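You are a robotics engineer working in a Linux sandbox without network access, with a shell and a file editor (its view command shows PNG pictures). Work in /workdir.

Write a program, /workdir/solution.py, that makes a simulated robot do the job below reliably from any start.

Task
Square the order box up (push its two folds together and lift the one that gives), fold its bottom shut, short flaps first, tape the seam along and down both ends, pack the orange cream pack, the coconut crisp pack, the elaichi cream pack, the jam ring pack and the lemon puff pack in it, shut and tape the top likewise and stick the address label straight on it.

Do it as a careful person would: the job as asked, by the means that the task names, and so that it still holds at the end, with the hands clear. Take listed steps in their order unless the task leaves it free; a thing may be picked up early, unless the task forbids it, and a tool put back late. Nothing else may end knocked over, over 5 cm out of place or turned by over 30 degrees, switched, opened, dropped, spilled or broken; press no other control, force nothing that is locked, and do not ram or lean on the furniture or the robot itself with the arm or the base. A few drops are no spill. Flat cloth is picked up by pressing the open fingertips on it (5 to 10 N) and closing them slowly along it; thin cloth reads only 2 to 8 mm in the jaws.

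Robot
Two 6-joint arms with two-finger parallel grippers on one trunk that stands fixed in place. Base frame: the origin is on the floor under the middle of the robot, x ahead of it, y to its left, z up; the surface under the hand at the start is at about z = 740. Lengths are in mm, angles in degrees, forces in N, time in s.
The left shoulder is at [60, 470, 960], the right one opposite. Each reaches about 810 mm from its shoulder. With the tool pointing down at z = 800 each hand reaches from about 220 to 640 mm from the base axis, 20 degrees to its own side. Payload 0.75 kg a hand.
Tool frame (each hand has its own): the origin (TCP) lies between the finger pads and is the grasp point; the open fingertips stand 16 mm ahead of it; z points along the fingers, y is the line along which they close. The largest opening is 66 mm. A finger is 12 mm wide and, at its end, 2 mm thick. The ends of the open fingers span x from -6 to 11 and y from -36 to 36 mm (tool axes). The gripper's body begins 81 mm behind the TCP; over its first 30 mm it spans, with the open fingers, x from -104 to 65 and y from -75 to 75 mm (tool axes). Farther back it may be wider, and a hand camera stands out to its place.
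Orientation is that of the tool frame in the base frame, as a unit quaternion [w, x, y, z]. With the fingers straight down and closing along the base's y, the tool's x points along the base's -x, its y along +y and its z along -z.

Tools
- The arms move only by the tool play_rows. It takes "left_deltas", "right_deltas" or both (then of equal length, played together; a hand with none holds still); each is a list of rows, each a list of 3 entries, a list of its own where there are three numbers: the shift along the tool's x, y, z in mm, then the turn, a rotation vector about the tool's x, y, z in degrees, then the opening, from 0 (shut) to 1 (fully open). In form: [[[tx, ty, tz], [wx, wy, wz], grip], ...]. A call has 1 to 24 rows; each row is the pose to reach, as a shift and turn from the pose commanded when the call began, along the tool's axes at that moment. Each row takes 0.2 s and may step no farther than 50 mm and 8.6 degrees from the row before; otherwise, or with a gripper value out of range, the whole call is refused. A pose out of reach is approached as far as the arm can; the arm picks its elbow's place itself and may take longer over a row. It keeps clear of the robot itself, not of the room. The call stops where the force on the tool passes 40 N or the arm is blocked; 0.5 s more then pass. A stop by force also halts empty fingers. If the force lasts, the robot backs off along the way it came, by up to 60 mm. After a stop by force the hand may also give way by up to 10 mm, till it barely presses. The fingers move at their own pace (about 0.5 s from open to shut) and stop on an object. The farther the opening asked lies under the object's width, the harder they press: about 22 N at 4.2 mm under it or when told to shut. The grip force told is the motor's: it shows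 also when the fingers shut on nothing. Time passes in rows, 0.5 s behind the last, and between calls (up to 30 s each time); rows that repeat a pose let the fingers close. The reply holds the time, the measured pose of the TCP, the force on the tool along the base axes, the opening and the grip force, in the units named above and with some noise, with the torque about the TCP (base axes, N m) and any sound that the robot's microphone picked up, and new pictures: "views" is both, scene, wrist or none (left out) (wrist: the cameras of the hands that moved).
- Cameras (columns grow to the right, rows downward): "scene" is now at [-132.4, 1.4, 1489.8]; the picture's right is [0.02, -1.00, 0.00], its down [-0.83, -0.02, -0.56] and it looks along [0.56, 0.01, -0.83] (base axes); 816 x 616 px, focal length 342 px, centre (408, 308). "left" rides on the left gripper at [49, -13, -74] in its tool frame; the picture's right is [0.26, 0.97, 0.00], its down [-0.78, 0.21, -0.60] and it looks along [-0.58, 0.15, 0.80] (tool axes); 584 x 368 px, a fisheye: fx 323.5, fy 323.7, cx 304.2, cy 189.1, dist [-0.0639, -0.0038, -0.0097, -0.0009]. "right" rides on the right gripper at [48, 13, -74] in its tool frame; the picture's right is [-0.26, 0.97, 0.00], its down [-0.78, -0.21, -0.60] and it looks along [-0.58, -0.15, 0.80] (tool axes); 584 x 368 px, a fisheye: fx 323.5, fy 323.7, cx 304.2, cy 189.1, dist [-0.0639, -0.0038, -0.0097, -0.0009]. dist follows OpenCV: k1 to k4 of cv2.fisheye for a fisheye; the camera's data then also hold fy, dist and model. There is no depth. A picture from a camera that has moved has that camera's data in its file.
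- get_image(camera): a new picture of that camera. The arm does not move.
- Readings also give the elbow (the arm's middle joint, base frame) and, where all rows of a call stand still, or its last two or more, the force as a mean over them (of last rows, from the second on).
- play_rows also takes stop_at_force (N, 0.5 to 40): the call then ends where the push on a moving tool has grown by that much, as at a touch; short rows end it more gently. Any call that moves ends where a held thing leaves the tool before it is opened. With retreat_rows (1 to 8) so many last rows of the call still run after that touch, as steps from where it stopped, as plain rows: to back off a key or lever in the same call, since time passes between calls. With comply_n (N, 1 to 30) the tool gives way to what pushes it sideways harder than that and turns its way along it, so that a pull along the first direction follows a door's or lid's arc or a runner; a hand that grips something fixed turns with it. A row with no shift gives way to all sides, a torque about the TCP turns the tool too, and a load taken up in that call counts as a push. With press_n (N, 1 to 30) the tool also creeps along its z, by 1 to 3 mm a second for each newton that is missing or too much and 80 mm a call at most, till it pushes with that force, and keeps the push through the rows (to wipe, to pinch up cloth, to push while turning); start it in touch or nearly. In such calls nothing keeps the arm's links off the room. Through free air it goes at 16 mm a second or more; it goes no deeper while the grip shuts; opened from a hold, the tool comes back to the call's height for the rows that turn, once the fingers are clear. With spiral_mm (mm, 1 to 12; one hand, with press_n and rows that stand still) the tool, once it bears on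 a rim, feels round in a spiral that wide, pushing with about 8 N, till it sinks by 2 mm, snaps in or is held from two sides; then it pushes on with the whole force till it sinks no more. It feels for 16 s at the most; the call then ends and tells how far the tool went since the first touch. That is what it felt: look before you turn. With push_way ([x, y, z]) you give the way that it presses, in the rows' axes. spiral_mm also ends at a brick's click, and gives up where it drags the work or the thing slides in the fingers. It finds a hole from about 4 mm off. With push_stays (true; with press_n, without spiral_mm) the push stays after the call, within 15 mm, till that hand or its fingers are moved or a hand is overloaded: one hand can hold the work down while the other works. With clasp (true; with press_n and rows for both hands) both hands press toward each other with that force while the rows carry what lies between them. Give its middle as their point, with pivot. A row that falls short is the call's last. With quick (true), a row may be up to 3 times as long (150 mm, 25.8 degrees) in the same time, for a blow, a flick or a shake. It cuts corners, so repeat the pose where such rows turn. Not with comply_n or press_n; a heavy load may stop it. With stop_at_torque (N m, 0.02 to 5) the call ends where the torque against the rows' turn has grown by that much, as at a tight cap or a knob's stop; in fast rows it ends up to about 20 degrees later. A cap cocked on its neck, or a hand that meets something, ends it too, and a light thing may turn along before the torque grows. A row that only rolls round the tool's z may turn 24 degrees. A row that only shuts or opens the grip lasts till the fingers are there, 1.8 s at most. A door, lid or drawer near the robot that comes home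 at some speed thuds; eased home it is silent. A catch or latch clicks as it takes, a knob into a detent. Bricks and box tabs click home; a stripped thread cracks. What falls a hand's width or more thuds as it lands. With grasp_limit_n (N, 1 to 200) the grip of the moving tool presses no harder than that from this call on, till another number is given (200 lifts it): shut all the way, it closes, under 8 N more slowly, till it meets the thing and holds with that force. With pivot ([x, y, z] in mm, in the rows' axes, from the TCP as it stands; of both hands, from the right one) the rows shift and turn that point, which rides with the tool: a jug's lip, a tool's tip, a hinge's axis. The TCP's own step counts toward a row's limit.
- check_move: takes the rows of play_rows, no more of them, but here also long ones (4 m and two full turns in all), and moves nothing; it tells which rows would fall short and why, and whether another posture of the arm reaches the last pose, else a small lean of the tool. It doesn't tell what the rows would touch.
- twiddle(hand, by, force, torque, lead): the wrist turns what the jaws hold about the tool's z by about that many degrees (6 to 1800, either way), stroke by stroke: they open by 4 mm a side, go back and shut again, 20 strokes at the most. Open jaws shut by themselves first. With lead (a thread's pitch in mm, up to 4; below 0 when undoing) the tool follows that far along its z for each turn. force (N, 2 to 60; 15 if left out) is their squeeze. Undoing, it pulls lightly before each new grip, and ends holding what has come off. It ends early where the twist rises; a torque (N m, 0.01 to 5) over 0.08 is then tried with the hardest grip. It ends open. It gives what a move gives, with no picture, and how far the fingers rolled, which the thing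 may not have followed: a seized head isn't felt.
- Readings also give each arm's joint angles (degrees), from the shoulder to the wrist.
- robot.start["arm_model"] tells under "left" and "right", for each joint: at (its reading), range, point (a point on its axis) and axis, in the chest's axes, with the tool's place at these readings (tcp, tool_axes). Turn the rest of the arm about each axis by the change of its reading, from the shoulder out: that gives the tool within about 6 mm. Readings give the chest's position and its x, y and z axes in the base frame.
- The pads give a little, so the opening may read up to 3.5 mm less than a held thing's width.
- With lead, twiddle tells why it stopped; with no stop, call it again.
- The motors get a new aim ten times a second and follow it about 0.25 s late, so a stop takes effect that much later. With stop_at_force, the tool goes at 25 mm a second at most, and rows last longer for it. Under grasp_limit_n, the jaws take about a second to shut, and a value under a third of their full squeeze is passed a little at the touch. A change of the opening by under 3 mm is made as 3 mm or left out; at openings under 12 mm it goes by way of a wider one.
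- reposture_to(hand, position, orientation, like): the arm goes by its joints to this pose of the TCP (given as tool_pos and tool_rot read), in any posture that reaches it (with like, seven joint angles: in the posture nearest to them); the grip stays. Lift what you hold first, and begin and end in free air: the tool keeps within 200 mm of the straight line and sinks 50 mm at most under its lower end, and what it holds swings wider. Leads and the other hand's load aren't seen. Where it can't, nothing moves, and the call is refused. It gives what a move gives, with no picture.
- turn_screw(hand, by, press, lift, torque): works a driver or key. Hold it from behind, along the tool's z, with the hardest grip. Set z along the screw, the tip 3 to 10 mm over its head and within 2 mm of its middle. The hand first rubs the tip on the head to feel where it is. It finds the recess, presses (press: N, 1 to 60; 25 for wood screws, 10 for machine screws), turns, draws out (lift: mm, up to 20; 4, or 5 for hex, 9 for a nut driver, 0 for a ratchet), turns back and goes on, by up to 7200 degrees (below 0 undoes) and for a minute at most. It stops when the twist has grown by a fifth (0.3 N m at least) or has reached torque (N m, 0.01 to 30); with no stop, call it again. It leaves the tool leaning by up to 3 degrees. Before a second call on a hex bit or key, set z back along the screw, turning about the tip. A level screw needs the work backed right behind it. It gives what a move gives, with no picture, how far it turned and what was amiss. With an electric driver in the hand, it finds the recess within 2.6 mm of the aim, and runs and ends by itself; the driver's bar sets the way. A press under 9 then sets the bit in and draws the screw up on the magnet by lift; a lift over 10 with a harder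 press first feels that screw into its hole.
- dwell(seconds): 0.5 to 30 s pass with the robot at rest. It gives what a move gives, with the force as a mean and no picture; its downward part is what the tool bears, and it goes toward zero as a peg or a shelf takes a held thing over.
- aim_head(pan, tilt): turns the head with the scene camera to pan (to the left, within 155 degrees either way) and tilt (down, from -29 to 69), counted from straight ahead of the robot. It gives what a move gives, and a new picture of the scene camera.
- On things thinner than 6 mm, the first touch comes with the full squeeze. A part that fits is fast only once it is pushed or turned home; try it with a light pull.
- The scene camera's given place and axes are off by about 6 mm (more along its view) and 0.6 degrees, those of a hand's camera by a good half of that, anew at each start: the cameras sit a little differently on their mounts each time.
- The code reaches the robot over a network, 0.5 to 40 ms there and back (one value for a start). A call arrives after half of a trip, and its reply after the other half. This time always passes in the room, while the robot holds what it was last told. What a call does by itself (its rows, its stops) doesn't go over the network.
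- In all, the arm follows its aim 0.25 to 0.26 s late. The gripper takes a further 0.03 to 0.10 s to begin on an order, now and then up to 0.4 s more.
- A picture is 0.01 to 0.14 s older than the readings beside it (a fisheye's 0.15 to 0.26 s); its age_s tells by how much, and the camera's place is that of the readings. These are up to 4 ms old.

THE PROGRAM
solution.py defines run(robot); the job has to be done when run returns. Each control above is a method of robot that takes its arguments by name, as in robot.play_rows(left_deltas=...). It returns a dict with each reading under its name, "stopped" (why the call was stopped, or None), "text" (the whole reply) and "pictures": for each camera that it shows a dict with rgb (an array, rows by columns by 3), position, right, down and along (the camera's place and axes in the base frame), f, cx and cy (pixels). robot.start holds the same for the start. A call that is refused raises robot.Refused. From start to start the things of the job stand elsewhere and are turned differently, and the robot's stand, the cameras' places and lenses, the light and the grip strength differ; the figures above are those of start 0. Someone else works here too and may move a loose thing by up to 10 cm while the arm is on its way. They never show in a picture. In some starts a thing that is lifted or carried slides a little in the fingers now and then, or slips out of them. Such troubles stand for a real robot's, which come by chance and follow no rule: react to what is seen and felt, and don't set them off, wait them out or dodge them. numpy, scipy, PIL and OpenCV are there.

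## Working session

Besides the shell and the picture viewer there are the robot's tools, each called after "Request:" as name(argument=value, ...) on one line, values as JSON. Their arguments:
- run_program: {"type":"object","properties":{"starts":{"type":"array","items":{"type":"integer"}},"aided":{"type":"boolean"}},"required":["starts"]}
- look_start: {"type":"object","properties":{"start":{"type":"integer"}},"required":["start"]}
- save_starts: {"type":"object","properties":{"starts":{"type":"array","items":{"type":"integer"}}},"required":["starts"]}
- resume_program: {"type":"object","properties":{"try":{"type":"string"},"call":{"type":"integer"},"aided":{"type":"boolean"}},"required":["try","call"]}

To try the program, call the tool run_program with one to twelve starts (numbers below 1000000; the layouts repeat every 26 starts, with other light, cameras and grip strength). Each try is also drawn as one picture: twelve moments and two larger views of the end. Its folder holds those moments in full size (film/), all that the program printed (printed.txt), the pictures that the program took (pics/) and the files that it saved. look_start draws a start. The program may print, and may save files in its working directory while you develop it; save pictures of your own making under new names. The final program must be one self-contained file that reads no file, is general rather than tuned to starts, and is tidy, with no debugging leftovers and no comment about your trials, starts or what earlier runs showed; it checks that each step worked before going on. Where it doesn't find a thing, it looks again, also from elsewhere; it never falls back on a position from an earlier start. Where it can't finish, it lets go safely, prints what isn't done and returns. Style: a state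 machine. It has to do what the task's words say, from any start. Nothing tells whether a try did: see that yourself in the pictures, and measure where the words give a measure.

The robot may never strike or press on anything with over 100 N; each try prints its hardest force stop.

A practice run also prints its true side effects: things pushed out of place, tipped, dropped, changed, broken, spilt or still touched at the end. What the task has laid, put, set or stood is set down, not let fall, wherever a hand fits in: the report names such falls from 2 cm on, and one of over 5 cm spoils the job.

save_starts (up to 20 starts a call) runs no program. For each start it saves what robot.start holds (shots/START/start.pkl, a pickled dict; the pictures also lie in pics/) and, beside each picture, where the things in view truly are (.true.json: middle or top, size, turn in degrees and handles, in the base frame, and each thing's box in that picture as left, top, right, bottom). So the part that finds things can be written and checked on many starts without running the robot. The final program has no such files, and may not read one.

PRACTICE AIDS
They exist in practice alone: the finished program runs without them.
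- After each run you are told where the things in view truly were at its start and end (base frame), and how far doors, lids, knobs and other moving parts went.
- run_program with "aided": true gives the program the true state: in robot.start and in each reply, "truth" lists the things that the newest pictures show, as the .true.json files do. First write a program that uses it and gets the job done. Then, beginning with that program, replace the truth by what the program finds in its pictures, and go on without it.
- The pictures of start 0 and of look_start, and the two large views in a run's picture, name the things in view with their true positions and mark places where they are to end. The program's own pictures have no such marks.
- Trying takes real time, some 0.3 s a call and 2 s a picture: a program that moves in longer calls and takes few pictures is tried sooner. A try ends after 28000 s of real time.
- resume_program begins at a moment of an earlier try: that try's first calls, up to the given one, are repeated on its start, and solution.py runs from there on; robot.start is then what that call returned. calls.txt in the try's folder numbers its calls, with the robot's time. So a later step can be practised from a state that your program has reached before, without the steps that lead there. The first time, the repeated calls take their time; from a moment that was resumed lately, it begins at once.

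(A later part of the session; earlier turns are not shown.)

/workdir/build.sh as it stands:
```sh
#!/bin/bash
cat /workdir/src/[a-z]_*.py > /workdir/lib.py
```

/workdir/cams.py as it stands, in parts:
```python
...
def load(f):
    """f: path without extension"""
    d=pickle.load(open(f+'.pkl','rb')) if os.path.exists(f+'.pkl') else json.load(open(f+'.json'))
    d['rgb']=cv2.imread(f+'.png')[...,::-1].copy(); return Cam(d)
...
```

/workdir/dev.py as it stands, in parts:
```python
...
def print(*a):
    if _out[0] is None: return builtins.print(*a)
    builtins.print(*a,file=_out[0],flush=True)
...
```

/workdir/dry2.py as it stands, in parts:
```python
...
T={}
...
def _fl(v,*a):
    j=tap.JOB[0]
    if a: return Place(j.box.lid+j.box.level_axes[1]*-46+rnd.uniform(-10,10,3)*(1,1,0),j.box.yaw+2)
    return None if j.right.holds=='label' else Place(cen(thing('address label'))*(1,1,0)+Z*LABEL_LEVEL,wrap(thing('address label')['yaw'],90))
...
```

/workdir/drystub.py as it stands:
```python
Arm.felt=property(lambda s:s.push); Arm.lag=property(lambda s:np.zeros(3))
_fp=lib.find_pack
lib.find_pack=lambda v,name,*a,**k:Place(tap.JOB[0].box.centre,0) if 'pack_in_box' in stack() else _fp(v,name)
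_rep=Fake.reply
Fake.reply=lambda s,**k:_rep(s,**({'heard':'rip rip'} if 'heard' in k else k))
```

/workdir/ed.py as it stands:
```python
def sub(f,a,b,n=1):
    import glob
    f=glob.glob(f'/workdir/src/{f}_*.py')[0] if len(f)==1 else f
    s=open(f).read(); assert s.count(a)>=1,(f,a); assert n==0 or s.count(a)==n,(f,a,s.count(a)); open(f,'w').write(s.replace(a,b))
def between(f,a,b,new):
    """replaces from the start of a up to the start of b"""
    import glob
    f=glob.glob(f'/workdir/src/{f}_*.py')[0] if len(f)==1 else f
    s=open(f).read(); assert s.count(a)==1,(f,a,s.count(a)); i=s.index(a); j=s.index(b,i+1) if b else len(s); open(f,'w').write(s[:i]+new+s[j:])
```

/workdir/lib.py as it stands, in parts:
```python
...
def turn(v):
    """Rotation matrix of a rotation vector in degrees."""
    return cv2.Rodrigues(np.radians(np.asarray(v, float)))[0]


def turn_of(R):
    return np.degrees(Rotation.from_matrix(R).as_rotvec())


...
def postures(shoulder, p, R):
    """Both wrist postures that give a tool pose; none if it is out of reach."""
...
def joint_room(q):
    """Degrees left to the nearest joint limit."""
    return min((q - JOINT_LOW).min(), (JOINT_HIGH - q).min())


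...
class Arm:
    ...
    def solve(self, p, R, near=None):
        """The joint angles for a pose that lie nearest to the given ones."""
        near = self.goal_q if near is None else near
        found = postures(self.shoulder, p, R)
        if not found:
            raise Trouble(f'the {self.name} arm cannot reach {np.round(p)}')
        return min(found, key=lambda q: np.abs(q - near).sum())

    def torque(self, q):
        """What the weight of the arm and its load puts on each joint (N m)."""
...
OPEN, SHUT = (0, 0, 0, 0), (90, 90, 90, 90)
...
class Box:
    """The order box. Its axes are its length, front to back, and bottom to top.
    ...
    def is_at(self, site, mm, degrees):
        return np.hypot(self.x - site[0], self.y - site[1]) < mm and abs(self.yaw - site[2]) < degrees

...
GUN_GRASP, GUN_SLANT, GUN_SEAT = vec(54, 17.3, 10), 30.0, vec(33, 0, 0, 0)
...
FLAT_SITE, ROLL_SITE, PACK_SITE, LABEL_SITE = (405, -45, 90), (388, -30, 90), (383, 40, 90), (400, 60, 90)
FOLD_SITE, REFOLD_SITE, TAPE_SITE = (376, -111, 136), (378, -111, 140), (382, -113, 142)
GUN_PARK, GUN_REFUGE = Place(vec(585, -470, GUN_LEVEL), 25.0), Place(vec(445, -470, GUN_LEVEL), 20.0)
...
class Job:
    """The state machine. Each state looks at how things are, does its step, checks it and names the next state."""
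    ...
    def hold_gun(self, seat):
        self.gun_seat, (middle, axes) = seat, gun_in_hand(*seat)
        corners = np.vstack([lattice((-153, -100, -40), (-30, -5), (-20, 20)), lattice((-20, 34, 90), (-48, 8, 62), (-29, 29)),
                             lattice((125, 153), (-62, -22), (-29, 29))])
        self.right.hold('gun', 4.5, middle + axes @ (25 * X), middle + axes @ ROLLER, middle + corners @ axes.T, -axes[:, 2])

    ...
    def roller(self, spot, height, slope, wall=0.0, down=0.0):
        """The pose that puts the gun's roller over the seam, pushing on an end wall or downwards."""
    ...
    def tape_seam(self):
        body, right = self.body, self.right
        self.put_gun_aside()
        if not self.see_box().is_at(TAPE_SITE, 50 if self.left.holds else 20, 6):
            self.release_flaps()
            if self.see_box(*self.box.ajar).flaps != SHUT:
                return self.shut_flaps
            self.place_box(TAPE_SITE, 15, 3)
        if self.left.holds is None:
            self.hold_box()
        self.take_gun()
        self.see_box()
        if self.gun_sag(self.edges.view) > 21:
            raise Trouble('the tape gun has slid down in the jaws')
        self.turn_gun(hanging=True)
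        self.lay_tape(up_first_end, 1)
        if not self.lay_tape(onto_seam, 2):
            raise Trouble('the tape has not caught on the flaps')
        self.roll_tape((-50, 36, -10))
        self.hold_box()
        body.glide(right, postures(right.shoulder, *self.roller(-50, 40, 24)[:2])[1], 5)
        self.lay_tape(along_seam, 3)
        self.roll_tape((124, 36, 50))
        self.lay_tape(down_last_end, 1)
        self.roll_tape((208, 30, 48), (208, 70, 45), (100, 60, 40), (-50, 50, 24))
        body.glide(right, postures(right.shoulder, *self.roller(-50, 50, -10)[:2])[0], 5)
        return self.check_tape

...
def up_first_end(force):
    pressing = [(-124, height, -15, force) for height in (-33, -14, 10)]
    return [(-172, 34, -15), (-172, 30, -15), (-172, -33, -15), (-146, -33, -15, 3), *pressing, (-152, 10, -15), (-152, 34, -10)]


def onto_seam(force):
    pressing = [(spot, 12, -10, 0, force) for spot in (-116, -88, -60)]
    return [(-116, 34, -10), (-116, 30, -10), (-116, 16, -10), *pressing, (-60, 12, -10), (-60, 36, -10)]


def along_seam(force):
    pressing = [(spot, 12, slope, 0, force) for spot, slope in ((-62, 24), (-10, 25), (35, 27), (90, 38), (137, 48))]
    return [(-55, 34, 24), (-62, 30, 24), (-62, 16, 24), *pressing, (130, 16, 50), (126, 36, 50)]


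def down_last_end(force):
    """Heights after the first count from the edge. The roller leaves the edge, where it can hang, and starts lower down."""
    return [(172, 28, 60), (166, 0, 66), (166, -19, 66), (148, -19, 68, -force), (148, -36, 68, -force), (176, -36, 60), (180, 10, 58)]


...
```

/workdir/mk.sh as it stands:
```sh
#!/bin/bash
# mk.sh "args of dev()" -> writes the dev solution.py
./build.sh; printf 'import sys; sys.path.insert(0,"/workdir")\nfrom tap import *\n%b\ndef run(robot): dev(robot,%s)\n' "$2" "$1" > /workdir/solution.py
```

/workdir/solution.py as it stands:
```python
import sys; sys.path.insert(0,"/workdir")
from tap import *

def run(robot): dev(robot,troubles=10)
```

```bash
cd /workdir; python - <<'E'
from ed import *
sub('h',"is_at(TAPE_SITE, 50 if self.left.holds else 20, 6)","is_at(TAPE_SITE, 50 if self.left.holds else 20, 8)")
E
./build.sh; (Q=1 python dry2.py 2 & Q=1 python dry2.py 3 1; wait); (Q=1 python dry2.py 5 1 7 & Q=1 python dry2.py 3 1 11; wait); cat tmp/foldmap.py
```

```text
  !! at take_label:2265
  !! 826 the label has stayed on its feeder
END 826 t=1611 real=10
LOW ('table', 'park_gun') (-1, 'park_gun:1881/take_gun:1614/glide:362/_send:330', ['(257 520 1106)', '(378 -358 758)'])
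LOW ('pitch', 'park_gun') (2, 'park_gun:1881/take_gun:1626/glide:362/_send:330', ['(257 520 1106)', '(379 -358 827)'])
LOW ('hands', 'tape_seam') (9, 'tape_seam:2115/roll_tape:1843', ['(373 10 844)', '(225 47 1109)'])
LOW ('torque', 'tape_seam') (-107, 'tape_seam:2114/lay_tape:2078/roll_tape:1843', ['(373 10 844)', '(144 128 947)'])
LOW ('table', 'check_tape') (-9, 'check_tape:2121/put_gun_aside:1812/put_gun:1801/glide:362/_send:330', ['(254 519 1101)', '(544 -510 767)'])
LOW ('feeder', 'take_label') (-20, 'take_label:2261', ['(254 519 1101)', '(641 -185 848)'])
  !! at take_label:2265
  !! 860 the label has stayed on its feeder
END 860 t=1684 real=10
LOW ('table', 'park_gun') (-1, 'park_gun:1881/take_gun:1614/glide:362/_send:330', ['(257 520 1106)', '(366 -361 758)'])
LOW ('pitch', 'park_gun') (2, 'park_gun:1882/put_gun:1798/carry:667/glide:362/_send:330', ['(257 520 1106)', '(400 -379 827)'])
LOW ('pitch', 'stand_bottom_up') (2, 'ottom_up:1955/roll_box:1585/approach_both:1512/approach:1504/_send:330', ['(564 390 1000)', '(254 -519 1101)'])
LOW ('hands', 'tape_seam') (10, 'tape_seam:2112/lay_tape:2078/roll_tape:1843', ['(373 -4 945)', '(244 0 1129)'])
LOW ('pitch', 'tape_seam') (1, 'tape_seam:2111/glide:362/_send:330', ['(373 -4 945)', '(366 -192 1177)'])
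LOW ('torque', 'tape_seam') (-107, 'tape_seam:2114/lay_tape:2078/roll_tape:1843', ['(378 11 844)', '(144 118 945)'])
LOW ('table', 'check_tape') (-34, 'check_tape:2121/put_gun_aside:1812/put_gun:1801/glide:362/_send:330', ['(254 519 1101)', '(544 -510 768)'])
LOW ('feeder', 'take_label') (-20, 'take_label:2261', ['(254 519 1101)', '(639 -190 848)'])
  !! at take_label:2265
  !! 863 the label has stayed on its feeder
END 863 t=1692 real=10
LOW ('pitch', 'stand_bottom_up') (4, 'ottom_up:1955/roll_box:1585/approach_both:1512/approach:1504/_send:330', ['(392 135 903)', '(569 -458 1007)'])
LOW ('hands', 'tape_seam') (9, 'tape_seam:2115/roll_tape:1843', ['(372 18 844)', '(222 51 1109)'])
LOW ('pitch', 'tape_seam') (2, 'tape_seam:2116/glide:362/_send:330', ['(377 6 942)', '(368 -184 1190)'])
LOW ('torque', 'tape_seam') (-107, 'tape_seam:2114/lay_tape:2076/touch_last_end:2085/roll_tape:1843', ['(372 18 844)', '(140 132 974)'])
LOW ('table', 'check_tape') (-2, 'check_tape:2121/put_gun_aside:1812/put_gun:1801/glide:362/_send:330', ['(254 519 1101)', '(544 -510 768)'])
LOW ('feeder', 'take_label') (-21, 'take_label:2261', ['(254 519 1101)', '(578 -188 844)'])
  !! at take_label:2265
  !! 854 the label has stayed on its feeder
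END 854 t=1663 real=10
LOW ('table', 'park_gun') (-1, 'park_gun:1881/take_gun:1614/glide:362/_send:330', ['(257 520 1106)', '(364 -338 758)'])
LOW ('pitch', 'park_gun') (1, 'park_gun:1882/put_gun:1798/carry:667/glide:362/_send:330', ['(257 520 1106)', '(419 -376 826)'])
LOW ('hands', 'tape_seam') (9, 'tape_seam:2114/lay_tape:2078/roll_tape:1843', ['(372 10 932)', '(186 111 1026)'])
LOW ('pitch', 'tape_seam') (2, 'tape_seam:2111/glide:362/_send:330', ['(364 14 844)', '(391 -158 1100)'])
LOW ('torque', 'tape_seam') (-106, 'tape_seam:2114/lay_tape:2076/touch_last_end:2085/roll_tape:1843', ['(372 10 932)', '(138 125 1057)'])
LOW ('table', 'check_tape') (-11, 'check_tape:2121/put_gun_aside:1812/put_gun:1801/glide:362/_send:330', ['(254 519 1101)', '(544 -510 768)'])
LOW ('feeder', 'take_label') (-20, 'take_label:2261', ['(254 519 1101)', '(639 -190 848)'])
import sys; sys.path.insert(0,'/workdir')
from tap import *
st=pickle.load(open('/workdir/shots/1/start.pkl','rb')); A=[Arm(n,st) for n in('left','right')]
def ok(arm,route):
    try: posture_for(arm,route); return True
    except Trouble: return False
for roll in (180,0):
  print('roll',roll,'rows x, cols y -140..-90; L/R long fold fails, s/t short')
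  for x in (360,376,392):
    line=''
    for yaw in (132,136,141,146):
        line+=f' | {yaw}:'
        for y in (-140,-128,-116,-104,-92):
            b=Box(x,y,yaw,roll,bottom=SHUT if roll==0 else OPEN); c=''
            for arm,side in zip(A,(-1,1)):
                pose=partial(on_long_flap,b,side); be=pose(0,0,17)
                if not ok(arm,[raised(be,Z*40),be,*sweep(pose,LONG_FOLD)]): c+=arm.name[0].upper()
            line+=' '+(c or '.').ljust(2)
    print(x,line)
```

```bash
cd /workdir; cat src/b_arms.py src/d_paths.py
```

```text
# -------------------------------------------------------------------- arms

TIP = 16.0                                              # fingertips ahead of the TCP
SAG = vec(0, 0.15, -0.10, 0, 0, 0)                      # motors rest this far off their aim ...
SAG_PER_NM = vec(0, 0.145, 0.155, 0.45, 0.30, 0.5)      # ... and this much more under load
GIVE_PER_NM = vec(0.8, 0.21, 0.25, 0.9, 0.45, 4.5)       # what they give to a push on the tool
DRAG = vec(0.08, 0.20, 0.14, 0.17, 0.25, 0.30)          # friction makes them trail by this ...
DRAG_PER_NM = vec(0, 0.085, 0.105, 0.40, 0.05, 0.3)     # ... and by this much more under load
MOST_TORQUE = 10.0                                      # the shoulder cannot bear much more (N m)


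class Arm:
    """One arm. Poses are true ones: joint offsets, sag and friction are allowed for here."""

    def __init__(self, name, reading):
        self.name = name
        self.side = 1 if name == 'left' else -1
        self.signs = vec(-1, 1, 1, -1, 1, -1) if name == 'left' else np.ones(6)
        self.shoulder = np.array(reading['chest position']) + reading['arm_model'][name]['point'][1]
        self.offset = np.zeros(6)
        self.mount = (np.zeros(3), np.eye(3))
        self.way = np.zeros(6)
        self.push = np.zeros(3)
        self.hold(None)
        self.read(reading)
        self.grip = min(1.0, self.opening / 66)
        self.aim = (self.read_p, self.read_R)
        self.goal_q = self.q

    def hold(self, thing, weight=0.0, middle=TIP * Z, contact=TIP * Z, corners=(), underside=Z):
        """Notes what the hand holds, with its points and the side that is to stay down, in tool axes."""
        self.holds, self.load, self.contact, self.underside = thing, (weight, middle), contact, underside
        self.carried = np.reshape(corners, (-1, 3))

    def read(self, reading):
        self.motors = np.array(reading[self.name + '_joint angles'])[[0, 1, 3, 4, 5, 6]] * self.signs
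        self.read_p = np.array(reading[self.name + '_tool_pos'])
        self.read_R = from_quat(reading[self.name + '_tool_rot'])
        self.force = np.array(reading[self.name + '_wrist_force'])
        self.opening = reading[self.name + '_opening']

    @property
    def q(self):
        return self.motors + self.offset

    @property
    def pose(self):
        """Where the tool is."""
        p, R = chain(self.shoulder, self.q)[:2]
        p0, R0 = chain(self.shoulder, self.motors)[:2]
        return self.read_p + p - p0, R @ R0.T @ self.read_R

    @property
    def goal(self):
        """Where the tool was last sent."""
        return chain(self.shoulder, self.goal_q)[:2]

    @property
    def lag(self):
        """How far the point of contact is held off its goal."""
        (p, R), (goal_p, goal_R) = self.pose, self.goal
        return p - goal_p + (R - goal_R) @ self.contact

    def solve(self, p, R, near=None):
        """The joint angles for a pose that lie nearest to the given ones."""
        near = self.goal_q if near is None else near
        found = postures(self.shoulder, p, R)
        if not found:
            raise Trouble(f'the {self.name} arm cannot reach {np.round(p)}')
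        return min(found, key=lambda q: np.abs(q - near).sum())

    def torque(self, q):
        """What the weight of the arm and its load puts on each joint (N m)."""
        p, R, points, axes = chain(self.shoulder, q)
        shoulder, elbow, wrist = points[1:4]
        weights = [((shoulder + elbow) / 2, 7.8, 2), (elbow + 0.35 * (wrist - elbow), 3.1, 3),
                   (elbow + 0.8 * (wrist - elbow), 3.9, 4), (wrist + 40 * R[:, 2], 1.2, 5),
                   (wrist + 100 * R[:, 2] - 10 * R[:, 0], 6.4, 6), (p + R @ self.load[1], self.load[0], 6)]
        torque = np.zeros(6)
        for at, newtons, joints in weights:
            torque[:joints] += newtons / 1000 * (np.cross(at - points, -Z) * axes).sum(1)[:joints]
        return torque

    def give(self, q):
        """How the joints yield (degrees) to a newton along each axis at the point of contact."""
        p, R, points, axes = chain(self.shoulder, q)
        return GIVE_PER_NM[:, None] * np.cross(axes, p + R @ self.contact - points) / 1000

    @property
    def felt(self):
        """The force with which the tool pushes, from how far the joints are held off their aim."""
        give, off = self.give(self.q), self.q - self.goal_q
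        trust = 1 / vec(0.1, 0.2, 0.2, 0.3, 0.25, 0.5)
        return self.push - np.linalg.lstsq(give * trust[:, None], off * trust, rcond=None)[0]

    def command(self, q, way, push):
        """The pose to command so that the joints, moving this way, rest at q and push with this force."""
        torque = self.torque(q)
        lead = (DRAG + DRAG_PER_NM * np.abs(torque)) * way - SAG - SAG_PER_NM * torque + self.give(q) @ push
        return chain(self.shoulder, q - self.offset + lead)[:2]

    def line_to(self, q, legs):
        """Joint angles on the way to these that keep the point of contact on a straight line."""
        ends = [p + R @ self.contact for p, R, *_ in (chain(self.shoulder, self.goal_q), chain(self.shoulder, q))]
        stops = np.linspace(self.goal_q, q, legs + 1)[1:]
        for stop, spot in zip(stops, np.linspace(*ends, legs + 1)[1:]):
            for _ in range(10):
                p, R = chain(self.shoulder, stop)[:2]
                at = p + R @ self.contact
                stop[:3] += np.linalg.solve(jacobian(self.shoulder, stop, at)[:3, :3], spot - at)
        return stops

    def plan(self, path):
        """Rows (joints, way, commanded pose, grip, push) along a path of (position, axes, grip, push)."""
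        q, way, rows = self.goal_q, self.way, []
        for p, R, grip, push in path:
            new = self.solve(p, R, q)
            if joint_room(new - self.offset) < min(1, joint_room(q - self.offset) - 0.1) or np.abs(new - q).max() > 22:
                raise Trouble(f'the {self.name} arm has no posture for {np.round(p)}')
            q, way = new, np.clip(way + (new - q) / 0.15, -1, 1)
            rows.append((q, way, self.command(q, way, push), grip, push))
        return rows


class Body:
    """The robot: both arms and the cameras."""

    def __init__(self, robot):
        self.robot = robot
        self.left, self.right = self.arms = Arm('left', robot.start), Arm('right', robot.start)
        self.head_shift, self.head_turn = np.zeros(3), np.eye(3)
        self.gains = {}
        self.blocks = {}
        self.heard = ''

    def call(self, name, **arguments):
        try:
            reply = getattr(self.robot, name)(**arguments)
        except self.robot.Refused as refusal:
            raise Trouble(f'{name} was refused: {refusal}') from None
        if 'left_tool_pos' in reply:
            for arm in self.arms:
                arm.read(reply)
        self.heard += str(reply.get('heard', ''))
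        return reply

    def look(self, arm=None):
        """A picture from an arm's camera or, with none, from the head's."""
        name = arm.name if arm else 'scene'
        self.call('dwell', seconds=0.5)
        view = View(self.call('get_image', camera=name)['pictures'][name])
        view.arm, view.gains = arm, self.gains.get(name)
        if arm is None:
            view.p, view.R = view.p + self.head_shift, self.head_turn @ view.R
        else:
            p, view.tool = arm.pose
            to_true = view.tool @ arm.read_R.T
            view.p = p + to_true @ (view.p - arm.read_p) + view.tool @ arm.mount[0]
            view.R = view.tool @ arm.mount[1] @ arm.read_R.T @ view.R
            view.q = arm.q
        return view

    def _send(self, arm, q, aim):
        like = np.insert((q - arm.offset) * arm.signs, 2, 0.0)
        return self.call('reposture_to', hand=arm.name, position=aim[0].tolist(), orientation=to_quat(aim[1]), like=like.tolist())

    def _after_stop(self, moved):
        """A stop cancels the aims of both arms. Those that moved stay where they are; one that held still pushes again."""
        for arm in self.arms:
            if arm in moved:
                arm.goal_q, arm.push = arm.q, np.zeros(3)
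                arm.aim = arm.command(arm.q, arm.way, arm.push)
            try:
                self._send(arm, arm.goal_q, arm.aim)
            except Trouble:
                arm.aim = (arm.read_p, arm.read_R)

    def swing(self, arm, q, splits=3):
        """Takes an arm through free air to these joint angles, in halves if the whole way is refused."""
        way = np.clip(arm.way + (q - arm.q) / 0.15, -1, 1)
        aim = arm.command(q, way, np.zeros(3))
        try:
            reply = self._send(arm, q, aim)
        except Trouble:
            if not splits:
                raise
            self.swing(arm, (arm.goal_q + q) / 2, splits - 1)
            return self.swing(arm, q, splits - 1)
        arm.goal_q, arm.way, arm.aim, arm.push = q, way, aim, np.zeros(3)
        if reply['stopped']:
            self._after_stop([arm])
            raise Trouble(reply['stopped'].split(';')[0])

    def glide(self, arm, q, legs):
        """Takes the point of contact along a straight line by the joints, which also gets past a straight wrist."""
        for stop in arm.line_to(q, legs):
            self.swing(arm, stop)

    def move(self, routes, step=24.0, spin=6.0, wait=0):
        """Moves arms in step along their lists of (position, axes, grip, push); None keeps a value."""
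        paths = {arm: [(*arm.goal, arm.grip, arm.push)] for arm in routes}
        for i in range(max(map(len, routes.values()))):
            legs, count = {}, 1
            for arm, route in routes.items():
                old = paths[arm][-1]
                new = tuple(route[min(i, len(route) - 1)]) + (None,) * 3
                p, R, grip, push = (was if now is None else now for was, now in zip(old, new))
                shift, twist, more = p - old[0], turn_of(old[1].T @ R), push - old[3]
                legs[arm] = (old, shift, twist, grip, more)
                count = max(count, np.linalg.norm(shift) / step + np.linalg.norm(more) / 3,
                            np.linalg.norm(twist) / spin + np.linalg.norm(more) / 10)
            count = int(np.ceil(count - 1e-6))
            for arm, (old, shift, twist, grip, more) in legs.items():
                paths[arm] += [(old[0] + shift * k / count, old[1] @ turn(twist * k / count), grip,
                                old[3] + more * k / count) for k in range(1, count + 1)]
        plans = {arm: arm.plan(path[1:] + path[-1:] * wait) for arm, path in paths.items()}
        for first in range(0, len(next(iter(plans.values()))), 24):
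            self._play({arm: rows[first:first + 24] for arm, rows in plans.items()})

    def _play(self, plans):
        deltas = {arm.name + '_deltas': [[(arm.aim[1].T @ (p - arm.aim[0])).tolist(),
                                          turn_of(arm.aim[1].T @ R).tolist(), float(grip)]
                                         for _, _, (p, R), grip, _ in rows] for arm, rows in plans.items()}
        reply = self.call('play_rows', **deltas)
        if reply['stopped'] or any('out of reach' in key for key in reply):
            reached = min(np.abs([row[0] for row in rows] - arm.q).sum(1).argmin() for arm, rows in plans.items())
            for arm, rows in plans.items():
                _, arm.way, _, arm.grip, _ = rows[reached]
            self._after_stop(plans)
            if 'left the tool' in str(reply['stopped']) and all(arm.holds is None and arm.grip > 0.5 for arm in plans):
                return self._play({arm: rows[reached:] for arm, rows in plans.items()})
            raise Trouble((reply['stopped'] or 'a hand fell short of its path').split(';')[0])
        for arm, rows in plans.items():
            arm.goal_q, arm.way, arm.aim, arm.grip, arm.push = rows[-1]

    def go(self, arm, *route, **options):
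        self.move({arm: route}, **options)

    def both(self, *pairs, **options):
        self.move(dict(zip(self.arms, zip(*pairs))), **options)

    def grip(self, arm, grip, wait=3):
        self.go(arm, (None, None, grip), wait=wait)

    def lift_off(self, arm, *shifts):
        """Ends a push and takes the hand through these shifts from where it is."""
        p, R = arm.goal
        self.go(arm, (p, R, None, np.zeros(3)), *[(p + shift, R) for shift in shifts], step=15)


# ------------------------------------------------------- ways through free air

class Block:
    """A box-shaped piece of the room that the arms keep out of."""

    def __init__(self, centre, size, axes=np.eye(3)):
        self.centre, self.half, self.axes = np.asarray(centre, float), np.asarray(size, float) / 2, axes

    @property
    def corners(self):
        return self.centre + (lattice(*[(-1, 1)] * 3) * self.half) @ self.axes.T

    def distance(self, points):
        over = np.abs((points - self.centre) @ self.axes) - self.half
        return np.linalg.norm(np.maximum(over, 0), axis=-1) + np.minimum(over.max(-1), 0)


FURNITURE = [Block((600, 0, TABLE - 200), (2000, 2000, 400)), Block((-330, 0, 433), (1000, 1400, 800)),
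             Block((-170, 0, 1200), (200, 200, 800))]


def lattice(xs, ys, zs):
    return np.stack(np.meshgrid(xs, ys, zs), -1).reshape(-1, 3).astype(float)


PALM = np.vstack([lattice((-22, 22), np.linspace(-76, 76, 7), (-97, -71)), lattice((40, 62), (-24, 24), (-90, -70)),
                  lattice((-42, 20), (-35, 0, 35), (-120, -150, -175, -200)),
                  *(lattice([x], (-23, 23), [z]) for x, z in ((-100, -92), (-117, -117), (-80, -135), (-70, -100)))])
FINGER = vec((-4, 1, 17), (8, 1, 17), (-11, 10, 0), (11, 10, 0), (-19, 20, -25), (16, 20, -25), (-27, 25, -48),
             (27, 25, -48), (-19, 5, -25), (16, 5, -25))


def outline(arm, q):
    """Balls (centres and radii) that cover an arm and what it carries."""
    p, R, joints, _ = chain(arm.shoulder, q)
    finger = FINGER + Y * arm.grip * 33
    hand = p + np.vstack([PALM, finger, finger * (1, -1, 1), arm.carried]) @ R.T
    links = np.vstack([np.linspace(joints[1], joints[2], 7), np.linspace(joints[2], joints[3], 9)])
    return np.vstack([hand, links]), np.repeat((0.0, 40.0), (len(hand), len(links)))


def clearance(body, arm, q):
    """How far an arm at these joint angles stays from the room and from the other arm."""
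    points, radii = outline(arm, q)
    other = body.left if arm is body.right else body.right
    others, other_radii = outline(other, other.goal_q)
    room = min((block.distance(points) - radii).min() for block in FURNITURE + list(body.blocks.values()))
    return min(room, (cdist(points, others) - radii[:, None] - other_radii).min() - 10)


def joint_gap(one, other):
    return np.abs((other - one) * (3, 3, 2, 1, 1, 0.6)).sum(-1)


def leg_is_free(body, arm, one, other):
    """Whether the straight way between two nodes (joint angles, margin) keeps its distance and spares what is carried."""
    count = int(joint_gap(one[0], other[0]) / 7) + 2
    strain = max(MOST_TORQUE, *(arm.torque(q)[1] + 0.1 for q, _ in (one, other)))
    for i in sorted(range(count), key=lambda i: -(i & -i)):
        q = one[0] + (other[0] - one[0]) * i / count
        margin = min(30, one[1] + 3 * i, other[1] + 3 * (count - i))
        if (clearance(body, arm, q) < margin or (chain(arm.shoulder, q)[1] @ arm.underside)[2] > 0.55
                or arm.torque(q)[1] > strain):
            return False
    return True


def find_way(body, arm, goal):
    """Joint angles to pass through on a free way to the goal: two trees of ways grow towards each other."""
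    def node(q):
        return q, min(30, clearance(body, arm, q) - 3)

    def nearest(tree, q):
        return min(tree, key=lambda way: joint_gap(way[-1][0], q))

    def shortened(way):
        last = next(i for i in range(len(way) - 1, 0, -1) if i == 1 or leg_is_free(body, arm, way[0], way[i]))
        return [way[last][0]] + (shortened(way[last:]) if last < len(way) - 1 else [])

    random, ends = np.random.default_rng(0), [node(arm.goal_q), node(goal)]
    if leg_is_free(body, arm, *ends):
        return [goal]
    trees = [[[end]] for end in ends]
    for attempt in range(3000):
        own, other = trees[attempt % 2], trees[1 - attempt % 2]
        q = goal + (arm.goal_q - goal) * random.uniform(0, 1, 2).repeat(3)
        q[:3] += (REST[arm.name][:3] - q[:3]) * random.uniform(0, 1)
        q = q + random.normal(0, 1, 6) * (15, 12, 12, 25, 25, 25) * min(2, attempt / 30)
        way = nearest(own, q)
        new = node(way[-1][0] + (q - way[-1][0]) * min(1, random.uniform(30, 200) / joint_gap(way[-1][0], q)))
        if joint_room(new[0]) < 8 or abs(new[0][4]) < 10 or new[1] < min(30, way[-1][1] + 5) or arm.torque(new[0])[1] > MOST_TORQUE:
            continue
        if leg_is_free(body, arm, way[-1], new):
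            own.append(way + [new])
            rest = nearest(other, new[0])
            if leg_is_free(body, arm, new, rest[-1]):
                way = own[-1] + rest[::-1]
                return shortened(way[::-1] if attempt % 2 else way)
    raise Trouble(f'the {arm.name} arm finds no free way')


def travel(body, arm, goal):
    """Takes an arm to these joint angles without touching anything."""
    for end in find_way(body, arm, goal):
        start = arm.goal_q
        count = int(np.abs((end - start) / (40, 30, 30, 50, 40, 70)).max()) + 1
        for q in np.linspace(start, end, count + 1)[1:]:
            body.swing(arm, q)


def carry(body, arm, goal):
    """The same along a straight line where there is room for that, which keeps a load low and over the table."""
    if all(clearance(body, arm, q) > 8 and joint_room(q) > 3 for q in arm.line_to(goal, 12)):
        body.glide(arm, goal, int(joint_gap(arm.goal_q, goal) / 60) + 1)
    else:
        travel(body, arm, goal)


def posture_for(arm, route, margin=4):
    """Joint angles for the first pose of a route from which the arm can follow all of it with most room."""
    rated = []
    for first in postures(arm.shoulder, *route[0][:2]):
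        q, room = first, joint_room(first)
        for (p0, R0, *_), (p1, R1, *_) in zip(route, route[1:]):
            twist = turn_of(R0.T @ R1)
            count = int(max(np.linalg.norm(p1 - p0) / 30, np.linalg.norm(twist) / 6)) + 1
            for k in np.linspace(0, 1, count + 1)[1:]:
                found = postures(arm.shoulder, p0 + (p1 - p0) * k, R0 @ turn(twist * k))
                new = min(found, key=lambda near: np.abs(near - q).sum(), default=q + 90)
                room = min(room, joint_room(new), abs(new[4]) - 4, 2 * (22 - np.abs(new - q).max()))
                q = new
        if room > margin:
            rated.append((min(room, 20) - np.abs(first - arm.goal_q).sum() / 100, first))
    if not rated:
        raise Trouble(f'the {arm.name} arm has no posture for {np.round(route[0][0])}')
    return max(rated, key=lambda item: item[0])[1]


def reach(body, arm, route):
    """Takes an arm to the first pose of a route, in a posture that can follow the rest of it."""
    travel(body, arm, posture_for(arm, route))


def peek(body, arm, target, way, distance):
    """A picture of a place from this distance with a hand's camera, looking this way or, if that is too far, more outwards."""
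    along, down = unit(vec(-0.58, 0.15 * arm.side, 0.8)), unit(vec(-0.78, 0.21 * arm.side, -0.6))
    outwards = unit((target - arm.shoulder) * (1, 1, 0))
    if arm.grip < 0.7:
        body.grip(arm, 0.9, wait=1)
    for sight in (unit(way + outwards * more) for more in (0, 0.3, 0.6, 1)):
        options = []
        for up in (Z, -Z, X, -X, Y, -Y):
            if abs(up @ sight) < 0.9:
                R = frame(sight, up) @ frame(along, down).T
                p = target - sight * distance - R @ vec(48.5, -13 * arm.side, -74)
                options += [q for q in postures(arm.shoulder, p, R) if joint_room(q) > 6 and clearance(body, arm, q) > 25]
        if options:
            travel(body, arm, min(options, key=lambda q: np.abs(q - arm.q).sum()))
            return body.look(arm)
    raise Trouble(f'the {arm.name} arm cannot look at {np.round(target)}')
```

```bash
cd /workdir; sed -i 's/    if a: return Place(j.box.lid/    if len(a)>2: return Place(j.box.lid/' dry2.py; (Q=1 python dry2.py 2 | grep -v LOW & Q=1 python dry2.py 3 1 5| grep -v LOW; wait); (Q=1 python dry2.py 5 1.5 8 | grep -v LOW & Q=1 python dry2.py 3 1.5 12| grep -v LOW; wait)
cat > tmp/tapemap.py <<'E'
import sys; sys.path.insert(0,'/workdir')
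from tap import *
st=pickle.load(open('/workdir/shots/1/start.pkl','rb'))
class R: start=st
job=Job(R); job.hold_gun(GUN_SEAT); arm=job.right
def ok(keys,which):
    route=[job.roller(*k) for k in keys]
    qs=postures(arm.shoulder,*route[0][:2])
    if len(qs)<=which: return 'X'
    q=qs[which]; room=joint_room(q); pitch=abs(q[4]); tq=0
    for a,b in zip(route,route[1:]):
        tw=turn_of(a[1].T@b[1])
        for k in np.linspace(0,1,8)[1:]:
            try: n=arm.solve(a[0]+(b[0]-a[0])*k,a[1]@turn(tw*k),q)
            except Trouble: return 'R'
            if np.abs(n-q).max()>30: return 'J'
            q=n; room=min(room,joint_room(q)); pitch=min(pitch,abs(q[4])); tq=max(tq,arm.torque(q)[1])
    return f'{room:.0f}/{pitch:.0f}/{tq:.1f}'
for roll in(180,0):
  for yaw in(134,138,142,146,150):
    for x,y in((382,-113),(360,-130),(405,-95),(400,-135),(365,-90)):
        job.box=Box(x,y,yaw,roll,bottom=SHUT,top=SHUT if roll==0 else OPEN)
        a=ok(up_first_end(8)+onto_seam(8)+[(-50,36,-10)],0)
        b=ok([(-50,40,24)]+along_seam(8)+[(124,36,50)]+down_last_end(8)+[(208,30,48),(208,70,45),(100,60,40),(-50,50,24)],1)
        print(f'{roll} {yaw} ({x},{y}) {a} {b}',end=' | ')
    print()
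E
python tmp/tapemap.py
```

```text
The box is packed, taped and labelled.
  !! 907 The box is packed, taped and labelled.
END 907 t=1802 real=10
The box is packed, taped and labelled.
  !! 937 The box is packed, taped and labelled.
END 937 t=1865 real=11
The box is packed, taped and labelled.
  !! 923 The box is packed, taped and labelled.
END 923 t=1831 real=10
The box is packed, taped and labelled.
  !! 965 The box is packed, taped and labelled.
END 965 t=1911 real=10
180 134 (382,-113) 22/38/8.2 20/36/10.7 | 180 134 (360,-130) 23/38/7.7 18/37/10.4 | 180 134 (405,-95) 20/38/8.8 17/36/11.0 | 180 134 (400,-135) 27/41/8.5 22/33/10.2 | 180 134 (365,-90) 15/35/8.0 13/39/11.1 | 
180 138 (382,-113) 28/41/8.7 21/32/10.2 | 180 138 (360,-130) 30/42/8.1 21/33/9.9 | 180 138 (405,-95) 26/42/9.3 24/32/10.6 | 180 138 (400,-135) 32/45/9.0 20/30/9.7 | 180 138 (365,-90) 22/38/8.4 21/35/10.7 | 
180 142 (382,-113) 33/45/9.1 19/29/9.7 | 180 142 (360,-130) 35/45/8.5 21/30/9.4 | 180 142 (405,-95) 31/45/9.7 17/29/10.1 | 180 142 (400,-135) 37/48/9.4 11/27/9.2 | 180 142 (365,-90) 28/42/8.9 22/32/10.2 | 
180 146 (382,-113) 37/49/9.6 9/27/9.2 | 180 146 (360,-130) 39/49/9.0 11/27/8.9 | 180 146 (405,-95) 34/49/10.2 8/27/9.5 | 180 146 (400,-135) 40/52/9.9 1/26/8.7 | 180 146 (365,-90) 33/46/9.3 17/29/9.7 | 
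180 150 (382,-113) 39/53/10.0 -1/26/8.6 | 180 150 (360,-130) 43/53/9.4 1/26/8.3 | 180 150 (405,-95) 35/53/10.6 -2/27/9.0 | 180 150 (400,-135) 35/56/10.3 J | 180 150 (365,-90) 37/49/9.8 8/27/9.2 | 
0 134 (382,-113) 41/26/8.4 14/25/10.8 | 0 134 (360,-130) 43/27/7.8 17/26/10.5 | 0 134 (405,-95) 38/26/9.0 10/25/11.2 | 0 134 (400,-135) 47/30/8.7 19/21/10.4 | 0 134 (365,-90) 34/22/8.2 7/29/11.2 | 
0 138 (382,-113) 47/30/8.8 20/20/10.3 | 0 138 (360,-130) 49/31/8.3 22/21/10.0 | 0 138 (405,-95) 44/30/9.4 17/20/10.7 | 0 138 (400,-135) 48/34/9.1 24/16/9.9 | 0 138 (365,-90) 41/27/8.6 14/24/10.8 | 
0 142 (382,-113) 47/35/9.2 25/16/9.9 | 0 142 (360,-130) 51/35/8.7 26/16/9.6 | 0 142 (405,-95) 42/35/9.8 22/15/10.2 | 0 142 (400,-135) 44/38/9.5 27/12/9.4 | 0 142 (365,-90) 47/31/9.0 20/20/10.4 | 
0 146 (382,-113) 43/39/9.6 24/12/9.4 | 0 146 (360,-130) 47/39/9.1 28/12/9.1 | 0 146 (405,-95) 38/39/10.2 21/12/9.7 | 0 146 (400,-135) 40/43/9.9 8/9/8.9 | 0 146 (365,-90) 45/35/9.4 25/15/9.9 | 
0 150 (382,-113) 39/43/10.0 4/9/8.9 | 0 150 (360,-130) 44/43/9.5 9/9/8.6 | 0 150 (405,-95) 33/43/10.6 1/10/9.2 | 0 150 (400,-135) 36/47/10.3 J | 0 150 (365,-90) 41/40/9.8 22/11/9.4 | 
```

```bash
cd /workdir; python - <<'E'
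from ed import *
sub('h',"is_at(TAPE_SITE, 50 if self.left.holds else 20, 8)","is_at(TAPE_SITE, 50 if self.left.holds else 20, 7)")
sub('h',"(382, -113, 142)","(382, -113, 141)")
E
./mk.sh "troubles=10"
```

```text
(no output)
```

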